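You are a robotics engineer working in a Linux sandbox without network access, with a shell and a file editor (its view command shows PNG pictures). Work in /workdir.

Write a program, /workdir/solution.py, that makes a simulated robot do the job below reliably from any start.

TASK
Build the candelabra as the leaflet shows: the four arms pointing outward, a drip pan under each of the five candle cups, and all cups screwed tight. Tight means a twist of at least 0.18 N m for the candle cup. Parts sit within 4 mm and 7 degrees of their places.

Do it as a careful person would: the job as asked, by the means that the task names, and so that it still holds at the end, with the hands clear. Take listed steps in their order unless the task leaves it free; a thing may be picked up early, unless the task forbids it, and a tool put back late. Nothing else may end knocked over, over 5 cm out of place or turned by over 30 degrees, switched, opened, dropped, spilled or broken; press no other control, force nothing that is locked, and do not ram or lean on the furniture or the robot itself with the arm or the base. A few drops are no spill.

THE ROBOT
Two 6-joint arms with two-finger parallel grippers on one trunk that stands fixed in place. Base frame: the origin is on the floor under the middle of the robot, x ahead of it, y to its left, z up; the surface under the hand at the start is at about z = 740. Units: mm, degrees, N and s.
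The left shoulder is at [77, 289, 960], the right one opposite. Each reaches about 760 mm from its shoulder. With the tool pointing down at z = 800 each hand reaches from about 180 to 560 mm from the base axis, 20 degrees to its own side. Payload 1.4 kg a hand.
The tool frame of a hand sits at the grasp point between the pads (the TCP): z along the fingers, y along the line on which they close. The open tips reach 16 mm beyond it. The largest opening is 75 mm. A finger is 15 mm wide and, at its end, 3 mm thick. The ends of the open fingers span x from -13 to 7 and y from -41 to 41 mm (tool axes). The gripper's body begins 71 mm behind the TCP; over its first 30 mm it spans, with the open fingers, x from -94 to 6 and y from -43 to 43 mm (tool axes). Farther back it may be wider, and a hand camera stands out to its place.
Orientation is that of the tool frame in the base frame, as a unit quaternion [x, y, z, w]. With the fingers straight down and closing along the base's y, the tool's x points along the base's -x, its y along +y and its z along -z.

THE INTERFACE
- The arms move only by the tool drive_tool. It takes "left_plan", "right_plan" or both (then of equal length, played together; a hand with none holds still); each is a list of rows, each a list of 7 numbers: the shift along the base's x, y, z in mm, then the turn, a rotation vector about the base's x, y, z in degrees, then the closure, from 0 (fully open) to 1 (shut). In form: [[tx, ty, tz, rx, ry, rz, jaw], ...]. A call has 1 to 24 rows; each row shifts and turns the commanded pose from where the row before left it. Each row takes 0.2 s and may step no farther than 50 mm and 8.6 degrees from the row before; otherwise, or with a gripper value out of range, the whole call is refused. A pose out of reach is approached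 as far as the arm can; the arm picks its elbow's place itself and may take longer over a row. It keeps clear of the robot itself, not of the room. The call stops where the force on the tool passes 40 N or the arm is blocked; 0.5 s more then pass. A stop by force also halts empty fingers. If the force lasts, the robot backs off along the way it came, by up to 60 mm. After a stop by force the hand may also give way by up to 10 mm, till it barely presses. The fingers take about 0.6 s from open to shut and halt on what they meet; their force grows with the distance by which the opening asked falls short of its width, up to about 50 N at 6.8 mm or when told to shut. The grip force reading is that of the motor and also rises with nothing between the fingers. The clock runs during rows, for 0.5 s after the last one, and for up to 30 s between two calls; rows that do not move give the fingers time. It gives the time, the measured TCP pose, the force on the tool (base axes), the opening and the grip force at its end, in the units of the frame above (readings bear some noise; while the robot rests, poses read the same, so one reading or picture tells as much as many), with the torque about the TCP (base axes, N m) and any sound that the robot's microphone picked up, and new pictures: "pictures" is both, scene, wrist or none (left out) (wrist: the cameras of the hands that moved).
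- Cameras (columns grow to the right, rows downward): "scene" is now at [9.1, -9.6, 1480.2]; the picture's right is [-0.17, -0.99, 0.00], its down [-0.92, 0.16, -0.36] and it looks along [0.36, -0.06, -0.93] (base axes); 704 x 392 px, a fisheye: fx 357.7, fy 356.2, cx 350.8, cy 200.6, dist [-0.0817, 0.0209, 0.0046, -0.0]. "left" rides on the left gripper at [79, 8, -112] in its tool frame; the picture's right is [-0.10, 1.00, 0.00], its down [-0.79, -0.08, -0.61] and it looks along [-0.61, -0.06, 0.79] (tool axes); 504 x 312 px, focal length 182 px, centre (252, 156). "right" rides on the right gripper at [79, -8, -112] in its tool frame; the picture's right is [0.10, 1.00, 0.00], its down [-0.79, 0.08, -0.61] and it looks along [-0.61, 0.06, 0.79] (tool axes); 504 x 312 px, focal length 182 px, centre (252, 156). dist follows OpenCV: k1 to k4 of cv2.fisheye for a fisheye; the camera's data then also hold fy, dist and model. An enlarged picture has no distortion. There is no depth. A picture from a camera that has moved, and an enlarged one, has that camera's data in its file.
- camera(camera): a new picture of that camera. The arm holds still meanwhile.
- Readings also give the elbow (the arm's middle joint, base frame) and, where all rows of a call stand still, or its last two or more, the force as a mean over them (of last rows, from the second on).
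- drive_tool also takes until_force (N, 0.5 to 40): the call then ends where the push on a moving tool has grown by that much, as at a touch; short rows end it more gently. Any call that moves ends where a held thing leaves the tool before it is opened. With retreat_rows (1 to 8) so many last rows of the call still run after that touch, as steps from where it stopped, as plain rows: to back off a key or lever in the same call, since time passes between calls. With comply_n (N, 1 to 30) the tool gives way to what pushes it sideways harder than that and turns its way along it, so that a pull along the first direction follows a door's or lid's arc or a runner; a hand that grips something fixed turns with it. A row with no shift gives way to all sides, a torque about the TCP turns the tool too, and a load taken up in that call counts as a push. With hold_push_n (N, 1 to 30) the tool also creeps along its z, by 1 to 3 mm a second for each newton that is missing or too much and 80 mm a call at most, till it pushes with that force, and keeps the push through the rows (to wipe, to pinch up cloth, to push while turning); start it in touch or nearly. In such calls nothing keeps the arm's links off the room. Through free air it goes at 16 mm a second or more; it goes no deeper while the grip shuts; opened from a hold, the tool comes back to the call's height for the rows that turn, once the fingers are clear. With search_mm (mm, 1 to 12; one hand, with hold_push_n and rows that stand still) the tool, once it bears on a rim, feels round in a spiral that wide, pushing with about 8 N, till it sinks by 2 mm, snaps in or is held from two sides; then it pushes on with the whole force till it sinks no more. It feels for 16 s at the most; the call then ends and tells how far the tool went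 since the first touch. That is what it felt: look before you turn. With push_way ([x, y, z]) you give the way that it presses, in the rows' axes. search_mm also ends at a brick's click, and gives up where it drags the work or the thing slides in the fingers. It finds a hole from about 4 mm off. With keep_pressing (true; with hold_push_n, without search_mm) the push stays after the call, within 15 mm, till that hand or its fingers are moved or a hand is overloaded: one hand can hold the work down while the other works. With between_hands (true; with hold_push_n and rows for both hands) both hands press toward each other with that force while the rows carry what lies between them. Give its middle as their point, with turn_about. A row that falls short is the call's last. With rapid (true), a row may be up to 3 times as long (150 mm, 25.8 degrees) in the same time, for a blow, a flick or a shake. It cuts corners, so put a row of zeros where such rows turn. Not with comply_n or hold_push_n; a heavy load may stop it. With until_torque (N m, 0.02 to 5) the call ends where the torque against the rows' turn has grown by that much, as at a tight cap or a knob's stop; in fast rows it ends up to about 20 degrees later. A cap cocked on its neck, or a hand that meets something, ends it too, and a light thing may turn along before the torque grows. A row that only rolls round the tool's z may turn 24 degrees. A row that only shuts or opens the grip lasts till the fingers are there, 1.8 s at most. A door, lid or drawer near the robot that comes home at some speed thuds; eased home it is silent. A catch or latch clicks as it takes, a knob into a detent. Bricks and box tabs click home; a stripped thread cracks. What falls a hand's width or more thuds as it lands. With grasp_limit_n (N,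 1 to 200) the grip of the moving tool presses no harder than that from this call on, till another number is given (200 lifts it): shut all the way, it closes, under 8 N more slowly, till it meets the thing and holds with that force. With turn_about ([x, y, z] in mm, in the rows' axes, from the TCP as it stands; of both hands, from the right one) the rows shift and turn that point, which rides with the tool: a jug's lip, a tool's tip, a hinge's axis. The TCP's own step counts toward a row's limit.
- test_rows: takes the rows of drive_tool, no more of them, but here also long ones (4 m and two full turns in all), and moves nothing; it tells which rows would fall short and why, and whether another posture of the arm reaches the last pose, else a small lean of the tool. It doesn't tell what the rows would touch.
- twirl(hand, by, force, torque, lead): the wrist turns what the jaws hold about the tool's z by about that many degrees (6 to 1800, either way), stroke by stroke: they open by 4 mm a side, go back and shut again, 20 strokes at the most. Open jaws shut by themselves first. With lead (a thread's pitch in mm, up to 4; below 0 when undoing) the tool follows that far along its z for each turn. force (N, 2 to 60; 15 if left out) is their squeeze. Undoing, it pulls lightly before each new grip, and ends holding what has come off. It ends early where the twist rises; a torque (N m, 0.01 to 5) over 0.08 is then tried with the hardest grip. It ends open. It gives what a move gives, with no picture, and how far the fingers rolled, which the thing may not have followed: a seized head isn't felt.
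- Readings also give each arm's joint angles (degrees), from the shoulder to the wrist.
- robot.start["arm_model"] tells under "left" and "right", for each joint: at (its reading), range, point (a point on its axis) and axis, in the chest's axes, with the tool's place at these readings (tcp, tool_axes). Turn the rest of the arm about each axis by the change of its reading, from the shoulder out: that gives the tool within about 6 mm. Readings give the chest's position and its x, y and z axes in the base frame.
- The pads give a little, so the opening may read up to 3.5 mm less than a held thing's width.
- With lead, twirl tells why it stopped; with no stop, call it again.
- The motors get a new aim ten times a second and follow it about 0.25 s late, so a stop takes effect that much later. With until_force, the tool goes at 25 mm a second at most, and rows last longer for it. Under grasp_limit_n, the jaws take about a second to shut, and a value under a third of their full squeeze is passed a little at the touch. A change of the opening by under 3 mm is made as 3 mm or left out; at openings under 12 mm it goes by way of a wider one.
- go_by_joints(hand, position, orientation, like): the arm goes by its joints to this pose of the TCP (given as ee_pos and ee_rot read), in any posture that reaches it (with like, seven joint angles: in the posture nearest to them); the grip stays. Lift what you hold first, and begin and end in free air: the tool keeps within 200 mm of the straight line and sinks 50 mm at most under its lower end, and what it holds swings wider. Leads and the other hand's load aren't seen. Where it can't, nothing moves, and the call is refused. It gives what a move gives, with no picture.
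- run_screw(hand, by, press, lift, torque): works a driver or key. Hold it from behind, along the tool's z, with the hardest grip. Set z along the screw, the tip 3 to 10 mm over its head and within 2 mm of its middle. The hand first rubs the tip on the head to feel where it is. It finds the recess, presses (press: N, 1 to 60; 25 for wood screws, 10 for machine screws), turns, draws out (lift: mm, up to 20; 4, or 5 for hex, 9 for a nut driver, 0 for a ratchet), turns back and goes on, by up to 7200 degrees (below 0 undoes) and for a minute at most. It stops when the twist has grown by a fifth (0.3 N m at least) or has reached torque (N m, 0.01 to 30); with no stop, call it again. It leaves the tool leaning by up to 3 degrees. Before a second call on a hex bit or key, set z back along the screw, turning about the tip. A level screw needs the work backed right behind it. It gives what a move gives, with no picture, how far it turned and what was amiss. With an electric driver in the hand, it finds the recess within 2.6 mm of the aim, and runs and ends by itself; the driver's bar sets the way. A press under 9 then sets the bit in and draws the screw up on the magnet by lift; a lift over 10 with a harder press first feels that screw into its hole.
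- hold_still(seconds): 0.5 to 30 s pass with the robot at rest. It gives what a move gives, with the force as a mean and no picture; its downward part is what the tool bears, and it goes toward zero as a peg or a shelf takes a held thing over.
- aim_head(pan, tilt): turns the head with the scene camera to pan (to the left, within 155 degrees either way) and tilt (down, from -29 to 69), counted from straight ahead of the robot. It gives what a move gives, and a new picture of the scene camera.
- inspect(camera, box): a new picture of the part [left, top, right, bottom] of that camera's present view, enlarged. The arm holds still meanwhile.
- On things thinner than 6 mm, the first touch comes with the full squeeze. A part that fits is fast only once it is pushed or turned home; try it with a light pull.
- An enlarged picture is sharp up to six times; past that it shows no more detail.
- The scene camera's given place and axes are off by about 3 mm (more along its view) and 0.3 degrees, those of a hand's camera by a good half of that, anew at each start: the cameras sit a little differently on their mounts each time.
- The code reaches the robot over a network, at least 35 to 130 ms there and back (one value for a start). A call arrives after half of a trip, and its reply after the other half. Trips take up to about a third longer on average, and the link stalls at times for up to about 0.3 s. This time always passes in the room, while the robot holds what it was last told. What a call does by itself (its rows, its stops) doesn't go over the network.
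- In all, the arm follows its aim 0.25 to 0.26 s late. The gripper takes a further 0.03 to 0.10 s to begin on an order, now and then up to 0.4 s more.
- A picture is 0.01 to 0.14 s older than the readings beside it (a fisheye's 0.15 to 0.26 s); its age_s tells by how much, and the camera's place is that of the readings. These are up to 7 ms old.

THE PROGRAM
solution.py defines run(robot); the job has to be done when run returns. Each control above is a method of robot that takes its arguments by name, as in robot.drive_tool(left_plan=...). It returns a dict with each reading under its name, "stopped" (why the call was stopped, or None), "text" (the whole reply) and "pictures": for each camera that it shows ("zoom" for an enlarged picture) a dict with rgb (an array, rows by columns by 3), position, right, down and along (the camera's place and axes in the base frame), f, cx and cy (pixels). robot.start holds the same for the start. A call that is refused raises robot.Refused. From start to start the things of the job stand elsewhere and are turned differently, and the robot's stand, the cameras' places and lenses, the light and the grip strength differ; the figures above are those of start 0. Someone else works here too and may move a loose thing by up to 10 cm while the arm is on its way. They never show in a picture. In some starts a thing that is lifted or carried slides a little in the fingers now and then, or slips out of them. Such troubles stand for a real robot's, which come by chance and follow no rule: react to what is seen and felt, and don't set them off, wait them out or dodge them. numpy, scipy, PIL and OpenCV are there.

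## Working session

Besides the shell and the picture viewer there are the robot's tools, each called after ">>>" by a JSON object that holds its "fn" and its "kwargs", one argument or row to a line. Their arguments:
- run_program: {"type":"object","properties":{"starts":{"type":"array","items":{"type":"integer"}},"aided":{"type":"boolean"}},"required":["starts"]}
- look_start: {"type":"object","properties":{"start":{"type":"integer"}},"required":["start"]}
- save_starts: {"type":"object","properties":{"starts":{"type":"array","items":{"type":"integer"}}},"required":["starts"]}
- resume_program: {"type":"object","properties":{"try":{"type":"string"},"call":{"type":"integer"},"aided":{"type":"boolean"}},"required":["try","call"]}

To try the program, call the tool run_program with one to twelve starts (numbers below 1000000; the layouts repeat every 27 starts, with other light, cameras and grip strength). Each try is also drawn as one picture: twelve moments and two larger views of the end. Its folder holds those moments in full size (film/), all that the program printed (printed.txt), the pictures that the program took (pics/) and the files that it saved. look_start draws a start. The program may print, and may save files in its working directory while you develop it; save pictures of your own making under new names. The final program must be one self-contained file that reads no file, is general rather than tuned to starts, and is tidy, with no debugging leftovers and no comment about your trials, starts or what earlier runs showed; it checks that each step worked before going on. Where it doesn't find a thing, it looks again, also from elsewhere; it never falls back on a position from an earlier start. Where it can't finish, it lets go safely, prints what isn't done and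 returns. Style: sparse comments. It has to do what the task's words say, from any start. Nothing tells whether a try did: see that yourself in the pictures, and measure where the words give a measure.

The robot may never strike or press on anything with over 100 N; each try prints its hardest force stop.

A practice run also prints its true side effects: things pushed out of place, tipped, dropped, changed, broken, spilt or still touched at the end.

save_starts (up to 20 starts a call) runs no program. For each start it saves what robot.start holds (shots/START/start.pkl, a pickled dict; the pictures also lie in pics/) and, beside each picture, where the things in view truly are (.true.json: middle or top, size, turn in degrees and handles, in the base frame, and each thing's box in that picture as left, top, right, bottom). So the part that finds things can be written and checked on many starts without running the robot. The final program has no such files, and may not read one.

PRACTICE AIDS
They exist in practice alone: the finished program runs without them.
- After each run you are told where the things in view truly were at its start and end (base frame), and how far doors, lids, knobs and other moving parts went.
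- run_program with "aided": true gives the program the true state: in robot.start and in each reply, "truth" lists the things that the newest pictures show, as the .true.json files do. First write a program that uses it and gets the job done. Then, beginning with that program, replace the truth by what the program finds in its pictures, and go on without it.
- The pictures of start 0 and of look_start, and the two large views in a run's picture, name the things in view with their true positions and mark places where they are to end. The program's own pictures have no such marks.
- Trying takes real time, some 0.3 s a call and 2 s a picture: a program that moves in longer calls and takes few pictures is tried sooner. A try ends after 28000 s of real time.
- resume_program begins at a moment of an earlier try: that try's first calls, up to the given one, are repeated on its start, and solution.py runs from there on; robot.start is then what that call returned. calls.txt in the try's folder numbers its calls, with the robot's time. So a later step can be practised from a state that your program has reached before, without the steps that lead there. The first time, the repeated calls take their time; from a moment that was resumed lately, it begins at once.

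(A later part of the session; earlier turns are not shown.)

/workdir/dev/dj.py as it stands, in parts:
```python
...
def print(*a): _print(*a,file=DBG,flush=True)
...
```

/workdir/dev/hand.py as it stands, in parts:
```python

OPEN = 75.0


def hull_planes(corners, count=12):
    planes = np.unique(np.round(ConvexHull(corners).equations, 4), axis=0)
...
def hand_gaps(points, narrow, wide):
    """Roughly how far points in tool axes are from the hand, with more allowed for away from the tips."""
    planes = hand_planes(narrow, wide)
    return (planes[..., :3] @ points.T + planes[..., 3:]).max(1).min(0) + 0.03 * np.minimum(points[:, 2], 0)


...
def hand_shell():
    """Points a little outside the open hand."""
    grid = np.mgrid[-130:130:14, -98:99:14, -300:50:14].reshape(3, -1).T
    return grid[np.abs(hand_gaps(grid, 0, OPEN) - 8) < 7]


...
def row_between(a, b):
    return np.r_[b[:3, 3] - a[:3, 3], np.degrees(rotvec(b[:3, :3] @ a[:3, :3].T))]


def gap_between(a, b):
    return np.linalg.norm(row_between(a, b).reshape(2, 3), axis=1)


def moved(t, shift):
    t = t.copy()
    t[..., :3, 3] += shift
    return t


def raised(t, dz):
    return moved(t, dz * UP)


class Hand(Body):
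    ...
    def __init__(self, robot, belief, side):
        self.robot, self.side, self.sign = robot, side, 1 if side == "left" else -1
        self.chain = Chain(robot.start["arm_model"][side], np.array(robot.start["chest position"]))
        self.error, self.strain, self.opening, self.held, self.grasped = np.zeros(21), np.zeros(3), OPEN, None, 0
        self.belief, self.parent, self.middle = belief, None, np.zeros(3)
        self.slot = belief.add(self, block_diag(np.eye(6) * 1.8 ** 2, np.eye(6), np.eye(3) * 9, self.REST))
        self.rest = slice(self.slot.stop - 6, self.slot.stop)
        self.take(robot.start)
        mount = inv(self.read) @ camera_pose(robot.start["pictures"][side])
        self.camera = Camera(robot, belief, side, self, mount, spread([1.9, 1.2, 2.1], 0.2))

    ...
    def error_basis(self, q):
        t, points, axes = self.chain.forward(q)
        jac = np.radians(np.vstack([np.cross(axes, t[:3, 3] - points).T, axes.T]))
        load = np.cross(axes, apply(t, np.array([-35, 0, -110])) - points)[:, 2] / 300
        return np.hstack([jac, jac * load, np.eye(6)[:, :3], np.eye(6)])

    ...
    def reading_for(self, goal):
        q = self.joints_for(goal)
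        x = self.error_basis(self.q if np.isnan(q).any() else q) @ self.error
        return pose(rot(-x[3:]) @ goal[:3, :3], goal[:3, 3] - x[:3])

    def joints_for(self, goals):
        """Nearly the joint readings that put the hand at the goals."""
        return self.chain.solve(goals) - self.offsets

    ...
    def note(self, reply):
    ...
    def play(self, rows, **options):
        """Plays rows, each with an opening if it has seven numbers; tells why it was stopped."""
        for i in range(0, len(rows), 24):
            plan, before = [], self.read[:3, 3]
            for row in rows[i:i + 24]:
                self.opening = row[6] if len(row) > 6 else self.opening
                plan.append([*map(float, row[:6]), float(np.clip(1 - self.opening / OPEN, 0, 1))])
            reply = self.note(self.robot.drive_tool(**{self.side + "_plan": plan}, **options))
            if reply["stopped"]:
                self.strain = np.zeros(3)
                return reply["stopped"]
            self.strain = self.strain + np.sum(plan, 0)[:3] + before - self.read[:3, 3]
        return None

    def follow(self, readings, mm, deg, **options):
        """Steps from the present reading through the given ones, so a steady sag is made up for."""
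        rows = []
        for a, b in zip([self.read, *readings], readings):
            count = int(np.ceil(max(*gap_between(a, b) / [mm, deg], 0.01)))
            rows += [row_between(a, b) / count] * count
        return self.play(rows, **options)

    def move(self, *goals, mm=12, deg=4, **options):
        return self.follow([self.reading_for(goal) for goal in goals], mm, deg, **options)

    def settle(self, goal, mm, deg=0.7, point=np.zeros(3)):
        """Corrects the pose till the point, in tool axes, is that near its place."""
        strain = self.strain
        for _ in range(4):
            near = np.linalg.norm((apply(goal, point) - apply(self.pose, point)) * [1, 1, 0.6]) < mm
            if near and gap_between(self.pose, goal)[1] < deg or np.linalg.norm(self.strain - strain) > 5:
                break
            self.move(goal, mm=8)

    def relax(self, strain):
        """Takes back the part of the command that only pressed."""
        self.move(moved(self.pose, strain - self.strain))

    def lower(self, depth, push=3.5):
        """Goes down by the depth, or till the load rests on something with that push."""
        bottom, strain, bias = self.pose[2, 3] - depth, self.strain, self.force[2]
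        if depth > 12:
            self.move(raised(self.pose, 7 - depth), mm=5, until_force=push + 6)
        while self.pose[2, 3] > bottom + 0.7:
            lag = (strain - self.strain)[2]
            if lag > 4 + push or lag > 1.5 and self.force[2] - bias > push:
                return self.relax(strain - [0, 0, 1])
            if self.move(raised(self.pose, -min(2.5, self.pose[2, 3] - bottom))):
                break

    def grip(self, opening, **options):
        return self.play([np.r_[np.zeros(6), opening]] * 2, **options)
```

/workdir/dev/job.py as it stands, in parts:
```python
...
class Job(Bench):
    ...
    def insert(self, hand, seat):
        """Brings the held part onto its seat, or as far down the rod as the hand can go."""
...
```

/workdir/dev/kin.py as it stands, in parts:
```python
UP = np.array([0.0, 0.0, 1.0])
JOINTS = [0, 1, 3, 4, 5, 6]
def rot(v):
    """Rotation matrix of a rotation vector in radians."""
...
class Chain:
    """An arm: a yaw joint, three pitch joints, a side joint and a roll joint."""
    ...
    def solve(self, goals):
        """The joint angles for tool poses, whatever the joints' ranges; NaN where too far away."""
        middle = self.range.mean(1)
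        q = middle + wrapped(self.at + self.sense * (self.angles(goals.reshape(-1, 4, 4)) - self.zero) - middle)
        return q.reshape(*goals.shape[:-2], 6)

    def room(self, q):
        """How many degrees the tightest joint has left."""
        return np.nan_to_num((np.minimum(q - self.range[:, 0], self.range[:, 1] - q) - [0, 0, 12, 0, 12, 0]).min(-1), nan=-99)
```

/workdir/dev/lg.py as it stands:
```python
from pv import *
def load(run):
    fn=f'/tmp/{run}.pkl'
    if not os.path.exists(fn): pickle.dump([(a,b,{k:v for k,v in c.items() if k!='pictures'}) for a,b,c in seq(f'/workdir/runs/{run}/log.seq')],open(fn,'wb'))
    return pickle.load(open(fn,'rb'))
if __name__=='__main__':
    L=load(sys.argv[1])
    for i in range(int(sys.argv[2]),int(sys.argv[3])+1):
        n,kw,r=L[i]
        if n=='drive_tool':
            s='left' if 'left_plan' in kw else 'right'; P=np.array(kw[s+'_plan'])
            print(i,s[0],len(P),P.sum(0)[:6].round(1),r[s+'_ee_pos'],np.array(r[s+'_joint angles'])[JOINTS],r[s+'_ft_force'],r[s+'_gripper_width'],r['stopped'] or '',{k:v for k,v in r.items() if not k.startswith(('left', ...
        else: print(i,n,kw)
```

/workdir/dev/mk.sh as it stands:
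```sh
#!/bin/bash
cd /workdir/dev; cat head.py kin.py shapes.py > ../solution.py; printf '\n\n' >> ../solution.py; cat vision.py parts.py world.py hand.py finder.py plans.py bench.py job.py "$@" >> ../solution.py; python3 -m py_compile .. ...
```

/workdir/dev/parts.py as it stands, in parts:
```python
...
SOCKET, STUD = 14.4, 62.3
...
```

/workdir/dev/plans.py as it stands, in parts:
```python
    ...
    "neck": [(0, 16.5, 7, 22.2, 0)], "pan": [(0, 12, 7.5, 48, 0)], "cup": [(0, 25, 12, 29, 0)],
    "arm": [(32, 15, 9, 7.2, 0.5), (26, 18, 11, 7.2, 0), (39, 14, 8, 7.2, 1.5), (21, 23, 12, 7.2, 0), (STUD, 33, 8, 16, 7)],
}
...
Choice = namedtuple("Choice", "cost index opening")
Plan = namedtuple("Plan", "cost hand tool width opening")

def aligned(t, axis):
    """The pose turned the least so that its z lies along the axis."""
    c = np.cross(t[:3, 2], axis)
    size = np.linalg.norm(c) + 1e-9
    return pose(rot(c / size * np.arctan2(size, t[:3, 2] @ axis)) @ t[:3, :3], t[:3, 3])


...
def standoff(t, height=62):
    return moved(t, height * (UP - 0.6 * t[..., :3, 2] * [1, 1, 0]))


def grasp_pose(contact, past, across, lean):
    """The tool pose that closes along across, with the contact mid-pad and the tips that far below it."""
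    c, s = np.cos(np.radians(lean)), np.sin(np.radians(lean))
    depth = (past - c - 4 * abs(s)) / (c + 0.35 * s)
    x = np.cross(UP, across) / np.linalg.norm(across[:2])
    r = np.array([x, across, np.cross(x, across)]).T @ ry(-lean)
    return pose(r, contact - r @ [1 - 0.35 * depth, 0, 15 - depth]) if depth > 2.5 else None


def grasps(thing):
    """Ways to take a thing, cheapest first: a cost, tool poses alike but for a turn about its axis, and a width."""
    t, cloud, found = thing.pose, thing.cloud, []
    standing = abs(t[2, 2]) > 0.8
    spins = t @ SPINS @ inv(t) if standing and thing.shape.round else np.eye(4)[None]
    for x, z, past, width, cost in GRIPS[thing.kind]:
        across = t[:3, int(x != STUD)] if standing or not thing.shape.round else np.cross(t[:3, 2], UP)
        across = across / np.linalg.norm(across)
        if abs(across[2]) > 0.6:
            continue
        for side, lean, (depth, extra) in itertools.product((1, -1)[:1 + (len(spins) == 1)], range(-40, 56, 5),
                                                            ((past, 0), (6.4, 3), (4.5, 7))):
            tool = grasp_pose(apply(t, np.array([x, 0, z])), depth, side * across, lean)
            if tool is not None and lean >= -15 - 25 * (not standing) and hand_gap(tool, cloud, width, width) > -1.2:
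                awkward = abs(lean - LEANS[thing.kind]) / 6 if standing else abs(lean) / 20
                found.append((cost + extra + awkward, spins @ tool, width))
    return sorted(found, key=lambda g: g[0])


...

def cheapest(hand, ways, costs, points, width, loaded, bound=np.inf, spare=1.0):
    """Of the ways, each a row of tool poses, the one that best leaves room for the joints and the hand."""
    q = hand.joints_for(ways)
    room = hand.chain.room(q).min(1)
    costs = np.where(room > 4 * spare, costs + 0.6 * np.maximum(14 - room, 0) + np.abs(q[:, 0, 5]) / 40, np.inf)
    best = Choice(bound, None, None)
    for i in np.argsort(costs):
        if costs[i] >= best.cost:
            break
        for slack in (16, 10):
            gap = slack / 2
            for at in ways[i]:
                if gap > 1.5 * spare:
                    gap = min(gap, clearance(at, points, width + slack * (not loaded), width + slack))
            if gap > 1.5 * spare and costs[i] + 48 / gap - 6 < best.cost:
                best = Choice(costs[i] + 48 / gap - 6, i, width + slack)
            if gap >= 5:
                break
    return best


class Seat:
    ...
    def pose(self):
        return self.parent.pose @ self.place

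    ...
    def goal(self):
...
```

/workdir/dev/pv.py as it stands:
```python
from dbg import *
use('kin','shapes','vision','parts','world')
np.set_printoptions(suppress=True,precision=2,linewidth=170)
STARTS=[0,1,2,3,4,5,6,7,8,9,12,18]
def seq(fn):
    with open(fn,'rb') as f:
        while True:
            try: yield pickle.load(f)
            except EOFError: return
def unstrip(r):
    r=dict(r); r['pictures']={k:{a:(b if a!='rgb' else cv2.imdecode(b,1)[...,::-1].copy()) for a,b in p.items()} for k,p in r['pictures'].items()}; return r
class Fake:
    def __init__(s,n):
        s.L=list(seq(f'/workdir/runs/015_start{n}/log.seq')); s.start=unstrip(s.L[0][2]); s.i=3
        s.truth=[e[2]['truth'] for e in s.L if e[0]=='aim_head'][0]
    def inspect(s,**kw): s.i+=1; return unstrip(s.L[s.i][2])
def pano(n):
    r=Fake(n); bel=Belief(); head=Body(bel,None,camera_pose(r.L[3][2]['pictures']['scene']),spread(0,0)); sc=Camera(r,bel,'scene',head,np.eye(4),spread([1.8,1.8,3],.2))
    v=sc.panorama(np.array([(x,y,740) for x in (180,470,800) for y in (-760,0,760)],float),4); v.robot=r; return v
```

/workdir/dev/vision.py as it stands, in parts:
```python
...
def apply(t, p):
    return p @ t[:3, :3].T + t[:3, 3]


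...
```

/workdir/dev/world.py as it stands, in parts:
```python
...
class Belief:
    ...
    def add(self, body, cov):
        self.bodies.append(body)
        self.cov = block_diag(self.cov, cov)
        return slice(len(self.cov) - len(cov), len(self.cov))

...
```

```bash
cd /workdir/dev; python3 - <<'E'
from lg import *
import re,collections
for run in ('016_start0','016_start1','016_start4','016_start9','017_start0'):
    L=load(run); C=collections.Counter(); prev={}; dq=[]
    ch={s:Chain(L[0][2]['arm_model'][s],np.array(L[0][2]['chest position'])) for s in ('left','right')}
    for i,(n,kw,r) in enumerate(L):
        if 'text' not in r: continue
        for l in r['text'].split('\n'):
            if 'reach' in l and 'truth' not in l[:8]:
                s=l.split()[0]; P=np.array(kw[s+'_plan'])
                if run!='016_start1' or i<900: print(run,i,len(P),l[55:200],(P.sum(0)[:3]+prev[s]-r[s+'_ee_pos']).round(0),np.array(r[s+'_joint angles'])[JOINTS])
        for s in ch:
            if s+'_ee_pos' in r:
                prev[s]=np.array(r[s+'_ee_pos']); dq.append(ch[s].solve(pose(Rot.from_quat(r[s+'_ee_rot']).as_matrix(),prev[s]))-np.array(r[s+'_joint angles'])[JOINTS])
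    print(run,np.nanmean(dq,0),np.nanstd(dq,0),{k for n,kw,r in L for k in r if not k.startswith(('left','right'))})
E
```

```text
016_start0 924 4 an: row 3 (row 3: the arm can't take that pose from this posture; short by 6.0 mm and 0.0 degrees) [ 1. -3. -9.] [  6.5  82.2  16.1  62.1 100.2  23.7]
016_start0 925 2 an: row 2 (row 2: the arm can't take that pose from this posture; short by 5.0 mm and 1.0 degrees) [11.  0. -2.] [  6.4  82.3  17.5  63.1 100.4  23.3]
016_start0 [ 0.    0.01  0.04 -0.04 -0.   -0.  ] [0.05 0.08 0.13 0.09 0.07 0.07] {'2.34 times; it has an f, cx and cy of its own', '4.05 times; it has an f, cx and cy of its own', '5.57 times; it has an f, cx and cy of its own', '2.62 times; it has an f, cx and cy of its own', '2.50 times; it has an f, cx and cy of its own', '4.10 times; it has an f, cx and cy of its own', '1.72 times; it has an f, cx and cy of its own', 'truth', '2.54 times; it has an f, cx and cy of its own', '2.78 times; it has an f, cx and cy of its own', '1.95 times; it has an f, cx and cy of its own', '4.99 times; it has an f, cx and cy of its own', '5.11 times; it has an f, cx and cy of its own', '2.44 times; it has an f, cx and cy of its own', '4.00 times; it has an f, cx and cy of its own', '2.58 times; it has an f, cx and cy of its own', '5.03 times; it has an f, cx and cy of its own', '2.46 times; it has an f, cx and cy of its own', '3.18 times; it has an f, cx and cy of its own', '5.93 times; it has an f, cx and cy of its own', '2.94 times; it has an f, cx and cy of its own', '4.50 times; it has an f, cx and cy of its own', '2.72 times; it has an f, cx and cy of its own', '1.78 times; it has an f, cx and cy of its own', '5.42 times; it has an f, cx and cy of its own', '5.86 times; it has an f, cx and cy of its own', 'stopped', '3.58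 times; it has an f, cx and cy of its own', '2.92 times; it has an f, cx and cy of its own', '4.94 times; it has an f, cx and cy of its own', '3.40 times; it has an f, cx and cy of its own', '3.59 times; it has an f, cx and cy of its own', 'arm_model', '3.09 times; it has an f, cx and cy of its own', '4.52 times; it has an f, cx and cy of its own', '2.35 times; it has an f, cx and cy of its own', '2.96 times; it has an f, cx and cy of its own', '5.67 times; it has an f, cx and cy of its own', '3.00 times; it has an f, cx and cy of its own', '4.95 times; it has an f, cx and cy of its own', '3.32 times; it has an f, cx and cy of its own', '3.22 times; it has an f, cx and cy of its own', '2.86 times; it has an f, cx and cy of its own', '3.56 times; it has an f, cx and cy of its own', 'chest position', '2.30 times; it has an f, cx and cy of its own', '3.47 times; it has an f, cx and cy of its own', '3.11 times; it has an f, cx and cy of its own', '4.22 times; it has an f, cx and cy of its own', '2.80 times; it has an f, cx and cy of its own', '4.62 times; it has an f, cx and cy of its own', '5.78 times; it has an f, cx and cy of its own', '1.73 times; it has an f, cx and cy of its own', '1.69 times; it has an f, cx and cy of its own', '2.83 times; it has an f, cx and cy of its own', '2.97 times; it has an f, cx and cy of its own', '2.49 times; it has an f, cx and cy of its own', '2.47 times; it has an f, cx and cy of its own', '2.56 times; it has an f, cx and cy of its own', '3.52 times; it has an f, cx and cy of its own', '3.17 times; it has an f, cx and cy of its own', '4.03 times; it has an f, cx and cy of its own', '2.05 times; it has an f, cx and cy of its own', '5.47 times; it has an f, cx and cy of its own', '2.51 times; it has an f, cx and cy of its own', '4.33 times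; it has an f, cx and cy of its own', '3.06 times; it has an f, cx and cy of its own', '4.27 times; it has an f, cx and cy of its own', '2.08 times; it has an f, cx and cy of its own', 'clock', '3.38 times; it has an f, cx and cy of its own', '2.18 times; it has an f, cx and cy of its own', '2.84 times; it has an f, cx and cy of its own', '3.31 times; it has an f, cx and cy of its own', '4.42 times; it has an f, cx and cy of its own', '4.66 times; it has an f, cx and cy of its own', '3.43 times; it has an f, cx and cy of its own', '3.05 times; it has an f, cx and cy of its own', '5.70 times; it has an f, cx and cy of its own', '3.82 times; it has an f, cx and cy of its own', '4.80 times; it has an f, cx and cy of its own', '3.36 times; it has an f, cx and cy of its own', '1.29 times; it has an f, cx and cy of its own', '2.88 times; it has an f, cx and cy of its own', '3.45 times; it has an f, cx and cy of its own', '3.71 times; it has an f, cx and cy of its own', '2.12 times; it has an f, cx and cy of its own', '3.65 times; it has an f, cx and cy of its own', '3.03 times; it has an f, cx and cy of its own', '4.46 times; it has an f, cx and cy of its own', '4.75 times; it has an f, cx and cy of its own', '2.22 times; it has an f, cx and cy of its own', '5.66 times; it has an f, cx and cy of its own', '4.67 times; it has an f, cx and cy of its own', '2.81 times; it has an f, cx and cy of its own', '2.33 times; it has an f, cx and cy of its own', '3.15 times; it has an f, cx and cy of its own', '3.34 times; it has an f, cx and cy of its own', '4.54 times; it has an f, cx and cy of its own', '4.23 times; it has an f, cx and cy of its own', '4.39 times; it has an f, cx and cy of its own', '5.29 times; it has an f, cx and cy of its own', '3.07 times; it has an f, cx and cy of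 its own', '1.37 times; it has an f, cx and cy of its own', '3.57 times; it has an f, cx and cy of its own', '2.28 times; it has an f, cx and cy of its own', '1.49 times; it has an f, cx and cy of its own', '4.31 times; it has an f, cx and cy of its own', '2.53 times; it has an f, cx and cy of its own', '4.59 times; it has an f, cx and cy of its own', '5.89 times; it has an f, cx and cy of its own', '2.29 times; it has an f, cx and cy of its own', 'head pan, tilt', '3.35 times; it has an f, cx and cy of its own', '4.87 times; it has an f, cx and cy of its own', '3.29 times; it has an f, cx and cy of its own', '2.23 times; it has an f, cx and cy of its own', '2.11 times; it has an f, cx and cy of its own', '2.52 times; it has an f, cx and cy of its own', '2.85 times; it has an f, cx and cy of its own', '5.73 times; it has an f, cx and cy of its own', '2.60 times; it has an f, cx and cy of its own', '3.27 times; it has an f, cx and cy of its own', '4.20 times; it has an f, cx and cy of its own', '2.67 times; it has an f, cx and cy of its own', '1.98 times; it has an f, cx and cy of its own', '2.61 times; it has an f, cx and cy of its own', '3.85 times; it has an f, cx and cy of its own', '3.25 times; it has an f, cx and cy of its own', '6.00 times; it has an f, cx and cy of its own', '3.50 times; it has an f, cx and cy of its own', '4.73 times; it has an f, cx and cy of its own', '5.19 times; it has an f, cx and cy of its own', '3.90 times; it has an f, cx and cy of its own', '5.77 times; it has an f, cx and cy of its own', '2.40 times; it has an f, cx and cy of its own', '2.48 times; it has an f, cx and cy of its own', '1.70 times; it has an f, cx and cy of its own', '4.89 times; it has an f, cx and cy of its own', '4.84 times; it has an f, cx and cy of its own', '3.94 times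; it has an f, cx and cy of its own', '2.10 times; it has an f, cx and cy of its own', '5.36 times; it has an f, cx and cy of its own', '2.13 times; it has an f, cx and cy of its own', '3.21 times; it has an f, cx and cy of its own', '3.55 times; it has an f, cx and cy of its own', '5.76 times; it has an f, cx and cy of its own', '1.68 times; it has an f, cx and cy of its own', '1.76 times; it has an f, cx and cy of its own', '3.23 times; it has an f, cx and cy of its own', '1.54 times; it has an f, cx and cy of its own', '5.72 times; it has an f, cx and cy of its own', 'chest axes', '2.09 times; it has an f, cx and cy of its own', '5.82 times; it has an f, cx and cy of its own', '2.74 times; it has an f, cx and cy of its own', 'text', '1.61 times; it has an f, cx and cy of its own', '5.38 times; it has an f, cx and cy of its own', '3.28 times; it has an f, cx and cy of its own'}
016_start1 567 24 n: row 8 (row 8: joint 4 at its end (1 is at the shoulder); short by 7.0 mm and 1.0 degrees) [  1.   4. -91.] [ 65.1  27.9 150.4 -87.8 115.6  -4.4]
016_start1 568 5 n: row 2 (row 2: joint 4 at its end (1 is at the shoulder); short by 6.0 mm and 0.0 degrees) [ -1.   0. -19.] [ 65.   29.2 150.1 -88.3 115.5  -4.4]
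016_start1 705 24 n: row 5 (row 5: joint 4 at its end (1 is at the shoulder); short by 6.0 mm and 0.0 degrees) [  -3.    2. -114.] [ 33.5  16.5 160.5 -90.1  87.9  -4.2]
016_start1 706 8 n: row 2 (row 2: joint 4 at its end (1 is at the shoulder); short by 6.0 mm and 0.0 degrees) [ -2.   1. -38.] [ 33.4  17.2 160.3 -90.7  87.7  -4.2]
016_start1 [-0.    0.02  0.01 -0.03 -0.02 -0.01] [0.05 0.07 0.07 0.1  0.07 0.07] {'5.57 times; it has an f, cx and cy of its own', '4.05 times; it has an f, cx and cy of its own', '2.62 times; it has an f, cx and cy of its own', '2.50 times; it has an f, cx and cy of its own', '2.15 times; it has an f, cx and cy of its own', '1.97 times; it has an f, cx and cy of its own', 'truth', '2.54 times; it has an f, cx and cy of its own', '2.64 times; it has an f, cx and cy of its own', '1.95 times; it has an f, cx and cy of its own', '2.78 times; it has an f, cx and cy of its own', '1.99 times; it has an f, cx and cy of its own', '5.11 times; it has an f, cx and cy of its own', '3.76 times; it has an f, cx and cy of its own', '4.00 times; it has an f, cx and cy of its own', '5.03 times; it has an f, cx and cy of its own', '4.58 times; it has an f, cx and cy of its own', '1.36 times; it has an f, cx and cy of its own', '2.41 times; it has an f, cx and cy of its own', '5.54 times; it has an f, cx and cy of its own', '1.83 times; it has an f, cx and cy of its own', '3.18 times; it has an f, cx and cy of its own', '2.46 times; it has an f, cx and cy of its own', '2.94 times; it has an f, cx and cy of its own', '3.79 times; it has an f, cx and cy of its own', '4.50 times; it has an f, cx and cy of its own', '2.72 times; it has an f, cx and cy of its own', '2.21 times; it has an f, cx and cy of its own', '3.62 times; it has an f, cx and cy of its own', '5.30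 times; it has an f, cx and cy of its own', '5.25 times; it has an f, cx and cy of its own', '5.42 times; it has an f, cx and cy of its own', 'stopped', '3.58 times; it has an f, cx and cy of its own', '4.94 times; it has an f, cx and cy of its own', '2.92 times; it has an f, cx and cy of its own', '3.59 times; it has an f, cx and cy of its own', '1.88 times; it has an f, cx and cy of its own', 'arm_model', '3.09 times; it has an f, cx and cy of its own', '4.52 times; it has an f, cx and cy of its own', '2.89 times; it has an f, cx and cy of its own', '2.35 times; it has an f, cx and cy of its own', '2.96 times; it has an f, cx and cy of its own', '5.67 times; it has an f, cx and cy of its own', '2.93 times; it has an f, cx and cy of its own', '4.95 times; it has an f, cx and cy of its own', '3.32 times; it has an f, cx and cy of its own', '3.22 times; it has an f, cx and cy of its own', '3.56 times; it has an f, cx and cy of its own', 'chest position', '2.26 times; it has an f, cx and cy of its own', '1.58 times; it has an f, cx and cy of its own', '1.69 times; it has an f, cx and cy of its own', '2.97 times; it has an f, cx and cy of its own', '2.83 times; it has an f, cx and cy of its own', '1.91 times; it has an f, cx and cy of its own', '2.49 times; it has an f, cx and cy of its own', '2.47 times; it has an f, cx and cy of its own', '2.56 times; it has an f, cx and cy of its own', '4.03 times; it has an f, cx and cy of its own', '2.05 times; it has an f, cx and cy of its own', '2.24 times; it has an f, cx and cy of its own', '5.47 times; it has an f, cx and cy of its own', '2.51 times; it has an f, cx and cy of its own', 'clock', '4.66 times; it has an f, cx and cy of its own', '3.43 times; it has an f, cx and cy of its own', '5.09 times; it has an f, cx and cy of its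 own', '2.88 times; it has an f, cx and cy of its own', '1.66 times; it has an f, cx and cy of its own', '3.03 times; it has an f, cx and cy of its own', '2.01 times; it has an f, cx and cy of its own', '3.95 times; it has an f, cx and cy of its own', '1.64 times; it has an f, cx and cy of its own', '2.81 times; it has an f, cx and cy of its own', '3.15 times; it has an f, cx and cy of its own', '4.54 times; it has an f, cx and cy of its own', '5.14 times; it has an f, cx and cy of its own', '5.29 times; it has an f, cx and cy of its own', '3.54 times; it has an f, cx and cy of its own', '3.57 times; it has an f, cx and cy of its own', '1.49 times; it has an f, cx and cy of its own', '2.53 times; it has an f, cx and cy of its own', '5.89 times; it has an f, cx and cy of its own', '1.71 times; it has an f, cx and cy of its own', '2.29 times; it has an f, cx and cy of its own', 'head pan, tilt', '3.35 times; it has an f, cx and cy of its own', 'heard', 'stopped in row 4 (left hand)', '2.06 times; it has an f, cx and cy of its own', '1.56 times; it has an f, cx and cy of its own', '2.11 times; it has an f, cx and cy of its own', '2.52 times; it has an f, cx and cy of its own', '2.91 times; it has an f, cx and cy of its own', '2.31 times; it has an f, cx and cy of its own', '1.62 times; it has an f, cx and cy of its own', '2.00 times; it has an f, cx and cy of its own', '2.02 times; it has an f, cx and cy of its own', '2.85 times; it has an f, cx and cy of its own', '5.73 times; it has an f, cx and cy of its own', '3.27 times; it has an f, cx and cy of its own', '1.94 times; it has an f, cx and cy of its own', '2.67 times; it has an f, cx and cy of its own', '2.95 times; it has an f, cx and cy of its own', '3.25 times; it has an f, cx and cy of its own', '6.00 times; it has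 an f, cx and cy of its own', '2.07 times; it has an f, cx and cy of its own', '4.73 times; it has an f, cx and cy of its own', '3.90 times; it has an f, cx and cy of its own', '1.57 times; it has an f, cx and cy of its own', '2.48 times; it has an f, cx and cy of its own', '1.86 times; it has an f, cx and cy of its own', '3.94 times; it has an f, cx and cy of its own', '3.21 times; it has an f, cx and cy of its own', '5.36 times; it has an f, cx and cy of its own', '1.68 times; it has an f, cx and cy of its own', '1.63 times; it has an f, cx and cy of its own', '1.54 times; it has an f, cx and cy of its own', '2.03 times; it has an f, cx and cy of its own', 'chest axes', '1.87 times; it has an f, cx and cy of its own', 'stopped in row 7 (right hand)', '3.63 times; it has an f, cx and cy of its own', 'text', '2.17 times; it has an f, cx and cy of its own', '3.12 times; it has an f, cx and cy of its own', '5.38 times; it has an f, cx and cy of its own'}
016_start4 [-0.   -0.01 -0.03  0.05  0.01  0.  ] [0.05 0.06 0.09 0.09 0.08 0.08] {'5.57 times; it has an f, cx and cy of its own', '4.05 times; it has an f, cx and cy of its own', '2.62 times; it has an f, cx and cy of its own', '2.50 times; it has an f, cx and cy of its own', '4.10 times; it has an f, cx and cy of its own', 'truth', '2.64 times; it has an f, cx and cy of its own', '2.54 times; it has an f, cx and cy of its own', '2.78 times; it has an f, cx and cy of its own', '1.95 times; it has an f, cx and cy of its own', '4.99 times; it has an f, cx and cy of its own', '5.11 times; it has an f, cx and cy of its own', '4.00 times; it has an f, cx and cy of its own', '2.58 times; it has an f, cx and cy of its own', '4.58 times; it has an f, cx and cy of its own', '5.03 times; it has an f, cx and cy of its own', '1.67 times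; it has an f, cx and cy of its own', '4.34 times; it has an f, cx and cy of its own', '5.54 times; it has an f, cx and cy of its own', '2.46 times; it has an f, cx and cy of its own', '3.18 times; it has an f, cx and cy of its own', '3.68 times; it has an f, cx and cy of its own', '5.93 times; it has an f, cx and cy of its own', '4.50 times; it has an f, cx and cy of its own', '2.72 times; it has an f, cx and cy of its own', '5.42 times; it has an f, cx and cy of its own', 'stopped', '3.58 times; it has an f, cx and cy of its own', '2.92 times; it has an f, cx and cy of its own', '4.94 times; it has an f, cx and cy of its own', '3.40 times; it has an f, cx and cy of its own', '3.59 times; it has an f, cx and cy of its own', '2.14 times; it has an f, cx and cy of its own', 'arm_model', '2.89 times; it has an f, cx and cy of its own', '2.35 times; it has an f, cx and cy of its own', '5.67 times; it has an f, cx and cy of its own', '3.00 times; it has an f, cx and cy of its own', '3.32 times; it has an f, cx and cy of its own', '3.56 times; it has an f, cx and cy of its own', 'chest position', '4.38 times; it has an f, cx and cy of its own', '3.47 times; it has an f, cx and cy of its own', '2.80 times; it has an f, cx and cy of its own', '4.22 times; it has an f, cx and cy of its own', '4.62 times; it has an f, cx and cy of its own', '1.73 times; it has an f, cx and cy of its own', '5.78 times; it has an f, cx and cy of its own', '4.06 times; it has an f, cx and cy of its own', '2.97 times; it has an f, cx and cy of its own', '2.83 times; it has an f, cx and cy of its own', '2.47 times; it has an f, cx and cy of its own', '3.52 times; it has an f, cx and cy of its own', '3.17 times; it has an f, cx and cy of its own', '5.81 times; it has an f, cx and cy of its own', '2.51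 times; it has an f, cx and cy of its own', '5.47 times; it has an f, cx and cy of its own', '4.33 times; it has an f, cx and cy of its own', 'clock', '3.38 times; it has an f, cx and cy of its own', '2.18 times; it has an f, cx and cy of its own', '2.84 times; it has an f, cx and cy of its own', '2.38 times; it has an f, cx and cy of its own', '3.31 times; it has an f, cx and cy of its own', '4.42 times; it has an f, cx and cy of its own', '4.66 times; it has an f, cx and cy of its own', '3.43 times; it has an f, cx and cy of its own', '5.09 times; it has an f, cx and cy of its own', '4.80 times; it has an f, cx and cy of its own', '2.88 times; it has an f, cx and cy of its own', '3.45 times; it has an f, cx and cy of its own', '3.71 times; it has an f, cx and cy of its own', '1.66 times; it has an f, cx and cy of its own', '3.02 times; it has an f, cx and cy of its own', '3.65 times; it has an f, cx and cy of its own', '2.01 times; it has an f, cx and cy of its own', '2.12 times; it has an f, cx and cy of its own', '3.03 times; it has an f, cx and cy of its own', '4.46 times; it has an f, cx and cy of its own', '2.19 times; it has an f, cx and cy of its own', '5.66 times; it has an f, cx and cy of its own', '2.33 times; it has an f, cx and cy of its own', '2.81 times; it has an f, cx and cy of its own', '4.54 times; it has an f, cx and cy of its own', '5.14 times; it has an f, cx and cy of its own', '4.39 times; it has an f, cx and cy of its own', '5.29 times; it has an f, cx and cy of its own', '3.54 times; it has an f, cx and cy of its own', '3.07 times; it has an f, cx and cy of its own', '2.36 times; it has an f, cx and cy of its own', '1.37 times; it has an f, cx and cy of its own', '3.57 times; it has an f, cx and cy of its own', '2.28 times; it has an f, cx and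 cy of its own', '1.49 times; it has an f, cx and cy of its own', '4.31 times; it has an f, cx and cy of its own', '2.53 times; it has an f, cx and cy of its own', '4.59 times; it has an f, cx and cy of its own', '2.69 times; it has an f, cx and cy of its own', '5.89 times; it has an f, cx and cy of its own', '1.71 times; it has an f, cx and cy of its own', '3.35 times; it has an f, cx and cy of its own', 'head pan, tilt', '4.87 times; it has an f, cx and cy of its own', '3.29 times; it has an f, cx and cy of its own', '1.56 times; it has an f, cx and cy of its own', '2.23 times; it has an f, cx and cy of its own', '3.60 times; it has an f, cx and cy of its own', '1.43 times; it has an f, cx and cy of its own', '2.52 times; it has an f, cx and cy of its own', '2.91 times; it has an f, cx and cy of its own', '4.71 times; it has an f, cx and cy of its own', '2.00 times; it has an f, cx and cy of its own', '2.71 times; it has an f, cx and cy of its own', '5.73 times; it has an f, cx and cy of its own', '2.60 times; it has an f, cx and cy of its own', '1.74 times; it has an f, cx and cy of its own', '4.16 times; it has an f, cx and cy of its own', '1.85 times; it has an f, cx and cy of its own', '1.79 times; it has an f, cx and cy of its own', '4.20 times; it has an f, cx and cy of its own', '2.76 times; it has an f, cx and cy of its own', '2.67 times; it has an f, cx and cy of its own', '3.25 times; it has an f, cx and cy of its own', '6.00 times; it has an f, cx and cy of its own', '2.07 times; it has an f, cx and cy of its own', '3.50 times; it has an f, cx and cy of its own', '2.77 times; it has an f, cx and cy of its own', '4.13 times; it has an f, cx and cy of its own', '5.19 times; it has an f, cx and cy of its own', '5.77 times; it has an f, cx and cy of its own', '2.48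 times; it has an f, cx and cy of its own', '1.70 times; it has an f, cx and cy of its own', '5.20 times; it has an f, cx and cy of its own', '4.89 times; it has an f, cx and cy of its own', '2.10 times; it has an f, cx and cy of its own', '5.36 times; it has an f, cx and cy of its own', '2.13 times; it has an f, cx and cy of its own', '3.21 times; it has an f, cx and cy of its own', 'chest axes', '1.77 times; it has an f, cx and cy of its own', '2.09 times; it has an f, cx and cy of its own', 'stopped in row 7 (right hand)', '2.16 times; it has an f, cx and cy of its own', '2.74 times; it has an f, cx and cy of its own', 'text', '2.98 times; it has an f, cx and cy of its own', '2.17 times; it has an f, cx and cy of its own', '5.38 times; it has an f, cx and cy of its own', '3.28 times; it has an f, cx and cy of its own'}
016_start9 [ 0.01 -0.01  0.06 -0.06  0.02  0.02] [0.06 0.06 0.09 0.09 0.07 0.07] {'2.50 times; it has an f, cx and cy of its own', '4.10 times; it has an f, cx and cy of its own', '3.67 times; it has an f, cx and cy of its own', '2.15 times; it has an f, cx and cy of its own', 'truth', '2.54 times; it has an f, cx and cy of its own', '2.64 times; it has an f, cx and cy of its own', '2.78 times; it has an f, cx and cy of its own', '4.99 times; it has an f, cx and cy of its own', '2.75 times; it has an f, cx and cy of its own', '3.76 times; it has an f, cx and cy of its own', '2.58 times; it has an f, cx and cy of its own', '1.39 times; it has an f, cx and cy of its own', '4.34 times; it has an f, cx and cy of its own', '1.67 times; it has an f, cx and cy of its own', '3.18 times; it has an f, cx and cy of its own', '2.46 times; it has an f, cx and cy of its own', '3.04 times; it has an f, cx and cy of its own', '3.79 times; it has an f, cx and cy of its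 own', '4.50 times; it has an f, cx and cy of its own', '2.21 times; it has an f, cx and cy of its own', '5.25 times; it has an f, cx and cy of its own', '5.42 times; it has an f, cx and cy of its own', 'stopped', '3.58 times; it has an f, cx and cy of its own', '4.94 times; it has an f, cx and cy of its own', '2.14 times; it has an f, cx and cy of its own', 'arm_model', '1.84 times; it has an f, cx and cy of its own', 'stopped in row 5 (left hand)', '3.00 times; it has an f, cx and cy of its own', '4.95 times; it has an f, cx and cy of its own', '2.86 times; it has an f, cx and cy of its own', '3.56 times; it has an f, cx and cy of its own', 'chest position', '3.11 times; it has an f, cx and cy of its own', '2.80 times; it has an f, cx and cy of its own', '4.22 times; it has an f, cx and cy of its own', '1.58 times; it has an f, cx and cy of its own', '5.78 times; it has an f, cx and cy of its own', '2.83 times; it has an f, cx and cy of its own', '2.49 times; it has an f, cx and cy of its own', '2.47 times; it has an f, cx and cy of its own', '4.03 times; it has an f, cx and cy of its own', '5.79 times; it has an f, cx and cy of its own', '2.24 times; it has an f, cx and cy of its own', '2.51 times; it has an f, cx and cy of its own', '4.33 times; it has an f, cx and cy of its own', '3.06 times; it has an f, cx and cy of its own', '4.27 times; it has an f, cx and cy of its own', 'clock', '3.38 times; it has an f, cx and cy of its own', '2.84 times; it has an f, cx and cy of its own', '2.38 times; it has an f, cx and cy of its own', '3.31 times; it has an f, cx and cy of its own', '4.66 times; it has an f, cx and cy of its own', '5.80 times; it has an f, cx and cy of its own', '3.43 times; it has an f, cx and cy of its own', '3.05 times; it has an f, cx and cy of its own',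 '4.80 times; it has an f, cx and cy of its own', '2.88 times; it has an f, cx and cy of its own', '3.71 times; it has an f, cx and cy of its own', '3.02 times; it has an f, cx and cy of its own', '3.03 times; it has an f, cx and cy of its own', '4.46 times; it has an f, cx and cy of its own', '4.75 times; it has an f, cx and cy of its own', '5.66 times; it has an f, cx and cy of its own', '4.67 times; it has an f, cx and cy of its own', '2.81 times; it has an f, cx and cy of its own', '4.23 times; it has an f, cx and cy of its own', '4.39 times; it has an f, cx and cy of its own', '5.29 times; it has an f, cx and cy of its own', '3.07 times; it has an f, cx and cy of its own', '2.36 times; it has an f, cx and cy of its own', 'stopped in row 6 (left hand)', '3.57 times; it has an f, cx and cy of its own', '2.28 times; it has an f, cx and cy of its own', '1.49 times; it has an f, cx and cy of its own', '3.73 times; it has an f, cx and cy of its own', '4.31 times; it has an f, cx and cy of its own', '2.57 times; it has an f, cx and cy of its own', '1.71 times; it has an f, cx and cy of its own', 'head pan, tilt', '4.87 times; it has an f, cx and cy of its own', '2.23 times; it has an f, cx and cy of its own', '2.11 times; it has an f, cx and cy of its own', '2.52 times; it has an f, cx and cy of its own', '4.71 times; it has an f, cx and cy of its own', '2.00 times; it has an f, cx and cy of its own', '2.71 times; it has an f, cx and cy of its own', '2.85 times; it has an f, cx and cy of its own', '2.60 times; it has an f, cx and cy of its own', '4.16 times; it has an f, cx and cy of its own', '4.20 times; it has an f, cx and cy of its own', '2.76 times; it has an f, cx and cy of its own', '1.94 times; it has an f, cx and cy of its own', '3.85 times; it has an f, cx and cy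 of its own', '6.00 times; it has an f, cx and cy of its own', '3.50 times; it has an f, cx and cy of its own', '4.73 times; it has an f, cx and cy of its own', '4.13 times; it has an f, cx and cy of its own', '5.77 times; it has an f, cx and cy of its own', '2.48 times; it has an f, cx and cy of its own', '5.60 times; it has an f, cx and cy of its own', '4.84 times; it has an f, cx and cy of its own', '5.36 times; it has an f, cx and cy of its own', '3.70 times; it has an f, cx and cy of its own', 'chest axes', '2.09 times; it has an f, cx and cy of its own', '2.74 times; it has an f, cx and cy of its own', '2.25 times; it has an f, cx and cy of its own', 'text', '3.12 times; it has an f, cx and cy of its own', '2.17 times; it has an f, cx and cy of its own', '3.80 times; it has an f, cx and cy of its own', '5.04 times; it has an f, cx and cy of its own'}
017_start0 33 1 n: row 1 (row 1: the arm can't take that pose from this posture; short by 25.0 mm and 1.0 degrees) [21.  0.  2.] [ 1.1 73.6 17.8 68.9 90.3  1.1]
017_start0 [-0.05 -0.02  0.07 -0.07 -0.05 -0.05] [0.05 0.09 0.17 0.12 0.08 0.08] {'stopped', 'head pan, tilt', 'chest position', 'arm_model', 'text', 'clock', 'truth', 'chest axes', '5.04 times; it has an f, cx and cy of its own'}
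```

```bash
cd /workdir/dev; mkdir -p old16; cp *.py old16/; python3 - <<'E'
import re
def sub(fn,a,b):
    s=open(fn).read(); assert s.count(a)==1,(fn,a,s.count(a)); open(fn,'w').write(s.replace(a,b))
sub('kin.py','''        return np.nan_to_num((np.minimum(q - self.range[:, 0], self.range[:, 1] - q) - [0, 0, 12, 0, 12, 0]).min(-1), nan=-99)''',
'''        low, high = self.range[:, 0] + [0, 0, 20, 0, 12, 0], self.range[:, 1] - [0, 0, 12, 0, 12, 0]
        return np.nan_to_num(np.minimum(q - low, high - q).min(-1), nan=-99)''')
sub('hand.py','''    """Points a little outside the open hand."""
    grid = np.mgrid[-130:130:14, -98:99:14, -300:50:14].reshape(3, -1).T
    return grid[np.abs(hand_gaps(grid, 0, OPEN) - 8) < 7]
''','''    """Points round the open hand, where the other one must not come."""
    grid = np.mgrid[-160:160:18, -126:127:18, -300:70:18].reshape(3, -1).T
    return grid[np.abs(hand_gaps(grid, 0, OPEN) - 22) < 14]
''')
sub('hand.py','''        self.belief, self.parent, self.middle = belief, None, np.zeros(3)
''','''        self.belief, self.parent, self.middle = belief, None, np.zeros(3)
        self.goal, self.spurned, self.found = np.eye(4), [], None
''')
sub('hand.py','''        q = self.joints_for(goal)
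        x = self.error_basis(self.q if np.isnan(q).any() else q) @ self.error
        return pose(rot(-x[3:]) @ goal[:3, :3], goal[:3, 3] - x[:3])
''','''        q, x = self.joints_for(goal), self.basis @ self.error
        for _ in range(4):
            x = x if np.isnan(q).any() else self.error_basis(q) @ self.error
            reading = pose(rot(-x[3:]) @ goal[:3, :3], goal[:3, 3] - x[:3])
            q = self.chain.solve(reading)
        return reading
''')
sub('hand.py','''        """Plays rows, each with an opening if it has seven numbers; tells why it was stopped."""''','''        """Plays rows, each with an opening if it has seven numbers; tells whether they were cut short."""''')
sub('hand.py','''            if reply["stopped"]:
                self.strain = np.zeros(3)
                return reply["stopped"]
            self.strain = self.strain + np.sum(plan, 0)[:3] + before - self.read[:3, 3]
        return None

    def follow(self, readings, mm, deg, **options):
        """Steps from the present reading through the given ones, so a steady sag is made up for."""
        rows = []
        for a, b in zip([self.read, *readings], readings):
            count = int(np.ceil(max(*gap_between(a, b) / [mm, deg], 0.01)))
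            rows += [row_between(a, b) / count] * count
        return self.play(rows, **options)
''','''            if reply["stopped"] or "out of reach" in reply["text"]:
                self.strain = np.zeros(3)
                return True
            if self.q[2] < SWAYING and i + 24 >= len(rows):
                self.note(self.robot.hold_still(seconds=1 + (SWAYING - self.q[2]) / 8))
            self.strain = self.strain + np.sum(plan, 0)[:3] + before - self.read[:3, 3]
        return False

    def follow(self, readings, mm, deg, opening=None, **options):
        """Steps from the present reading through the given ones, so a steady sag is made up for."""
        rows, stops = [], np.array([self.read, *readings])
        elbow = np.nan_to_num(self.chain.solve(stops)[:, 2], nan=15)
        bends = np.abs(np.diff(np.minimum(elbow, SWAYING + 8)))
        for a, b, bend in zip(stops, readings, bends):
            count = int(np.ceil(max(*gap_between(a, b) / [mm, deg], bend / 1.5, 0.01)))
            rows += [row_between(a, b) / count] * count
        if opening:
            rows[len(rows) // 3] = np.r_[rows[len(rows) // 3], opening]
        return self.play(rows, **options)
''')
sub('hand.py','OPEN = 75.0\n','OPEN = 75.0\n# With less bend in its elbow than this, an arm sways for a while after a move.\nSWAYING = 44.0\n')
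sub('hand.py','''            self.move(goal, mm=8)
''','''            self.move(goal, mm=8)
        return gap_between(self.pose, goal)[0] < mm + 3
''')
sub('hand.py','''        bottom, strain, bias = self.pose[2, 3] - depth, self.strain, self.force[2]
        if depth > 12:
            self.move(raised(self.pose, 7 - depth), mm=5, until_force=push + 6)
        while self.pose[2, 3] > bottom + 0.7:
            lag = (strain - self.strain)[2]
            if lag > 4 + push or lag > 1.5 and self.force[2] - bias > push:
                return self.relax(strain - [0, 0, 1])
            if self.move(raised(self.pose, -min(2.5, self.pose[2, 3] - bottom))):
                break
''','''        bottom, strain, bias = self.pose[2, 3] - depth, self.strain, self.force[2]
        if depth > 12:
            self.move(raised(self.pose, 7 - depth), mm=5, until_force=push + 6)
            strain = self.strain
        while self.pose[2, 3] > bottom + 0.7:
            lag, force = strain - self.strain, self.force[2] - bias
            if lag[2] > 4 + push or lag[2] > 1.5 and (force > push or np.linalg.norm(lag[:2]) > 3):
                return self.relax(strain - [0, 0, 1])
            if self.play([np.r_[0, 0, -min(2.5, self.pose[2, 3] - bottom + 0.3), 0, 0, 0]]):
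                break
''')
sub('plans.py','''def cheapest(hand, ways, costs, points, width, loaded, bound=np.inf, spare=1.0):
    """Of the ways, each a row of tool poses, the one that best leaves room for the joints and the hand."""
    q = hand.joints_for(ways)
    room = hand.chain.room(q).min(1)
    costs = np.where(room > 4 * spare, costs + 0.6 * np.maximum(14 - room, 0) + np.abs(q[:, 0, 5]) / 40, np.inf)
    best = Choice(bound, None, None)
''','''def effort(hand, ways, spare=1.0):
    """How awkward the ways, each a row of tool poses, are for the joints; ways that failed count as such."""
    q = hand.joints_for(ways)
    room = hand.chain.room(q).min(1)
    costs = 0.6 * np.maximum(14 - room, 0) + np.maximum(SWAYING + 10 - q[:, 0, 2], 0) / 4 + np.abs(q[:, 0, 5]) / 40
    for t in hand.spurned:
        near = np.linalg.norm(ways[:, 0, :2, 3] - t[:2, 3], axis=1) < 50
        costs += 4 * (near & ((ways[:, 0, :3, :3] * t[:3, :3]).sum((1, 2)) > 2.9))
    return np.where(room > 4 * spare, costs, np.inf)


def cheapest(hand, ways, costs, points, width, loaded, bound=np.inf, spare=1.0):
    """The way that best leaves room for the joints and the hand, and the opening for it."""
    best = Choice(bound, None, None)
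    if np.min(costs) >= bound:
        return best
    costs = costs + effort(hand, ways, spare)
''')
sub('plans.py','Plan = namedtuple("Plan", "cost hand tool width opening")','Plan = namedtuple("Plan", "cost hand tool width opening index", defaults=[None] * 5)')
sub('plans.py','''(STUD, 33, 8, 16, 7)],''','''(STUD, 33, 8, 16, 7),
            (0, 17, 8, 8, 9)],''')
sub('plans.py','''        across = t[:3, int(x != STUD)] if''','''        across = t[:3, int(0 < x < STUD or thing.shape.round)] if''')
sub('plans.py','''def grasp_pose(''','''def approach(tools):
    return np.stack([standoff(tools, height) for height in (0, 20, 40, 62)], -3)


def levelled(shape, r):
    """A part resting at the origin, upright if it nearly is so."""
    t = aligned(pose(r, 0), UP) if r[2, 2] > 0.9 else pose(r, 0)
    return moved(t, -np.r_[apply(t, shape.middle)[:2], apply(t, shape.p)[:, 2].min()])


def grasp_pose(''')
E
grep -n "tilt" /workdir/runs/016_start0/printed.txt | head -3; python3 - <<'E'
import sys; sys.path.insert(0,'/workdir/dev')
from lg import *
for run in ('016_start0','016_start1','016_start4','016_start9'):
    seen=set()
    for i,(n,kw,r) in enumerate(load(run)):
        for t in r.get('truth') or []:
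            k=(t['name'],round(t['tilt']/3)*3,round(t['centre'][2]))
            if t['tilt']>20 and t['centre'][2]<775 and k not in seen: seen.add(k); print(run,i,t['name'],t['centre'],t['tilt'],t.get('foot_top_z'))
E
```

```text
016_start1 272 scrolled arm [455.0, 334.0, 747.0] 88 [736.0, 758.0]
016_start1 570 scrolled arm [391.0, -164.0, 748.0] 84 [736.0, 759.0]
016_start1 708 scrolled arm [463.0, 100.0, 764.0] 154 [724.0, 804.0]
016_start9 0 scrolled arm [323.0, 234.0, 747.0] 88 [736.0, 758.0]
```

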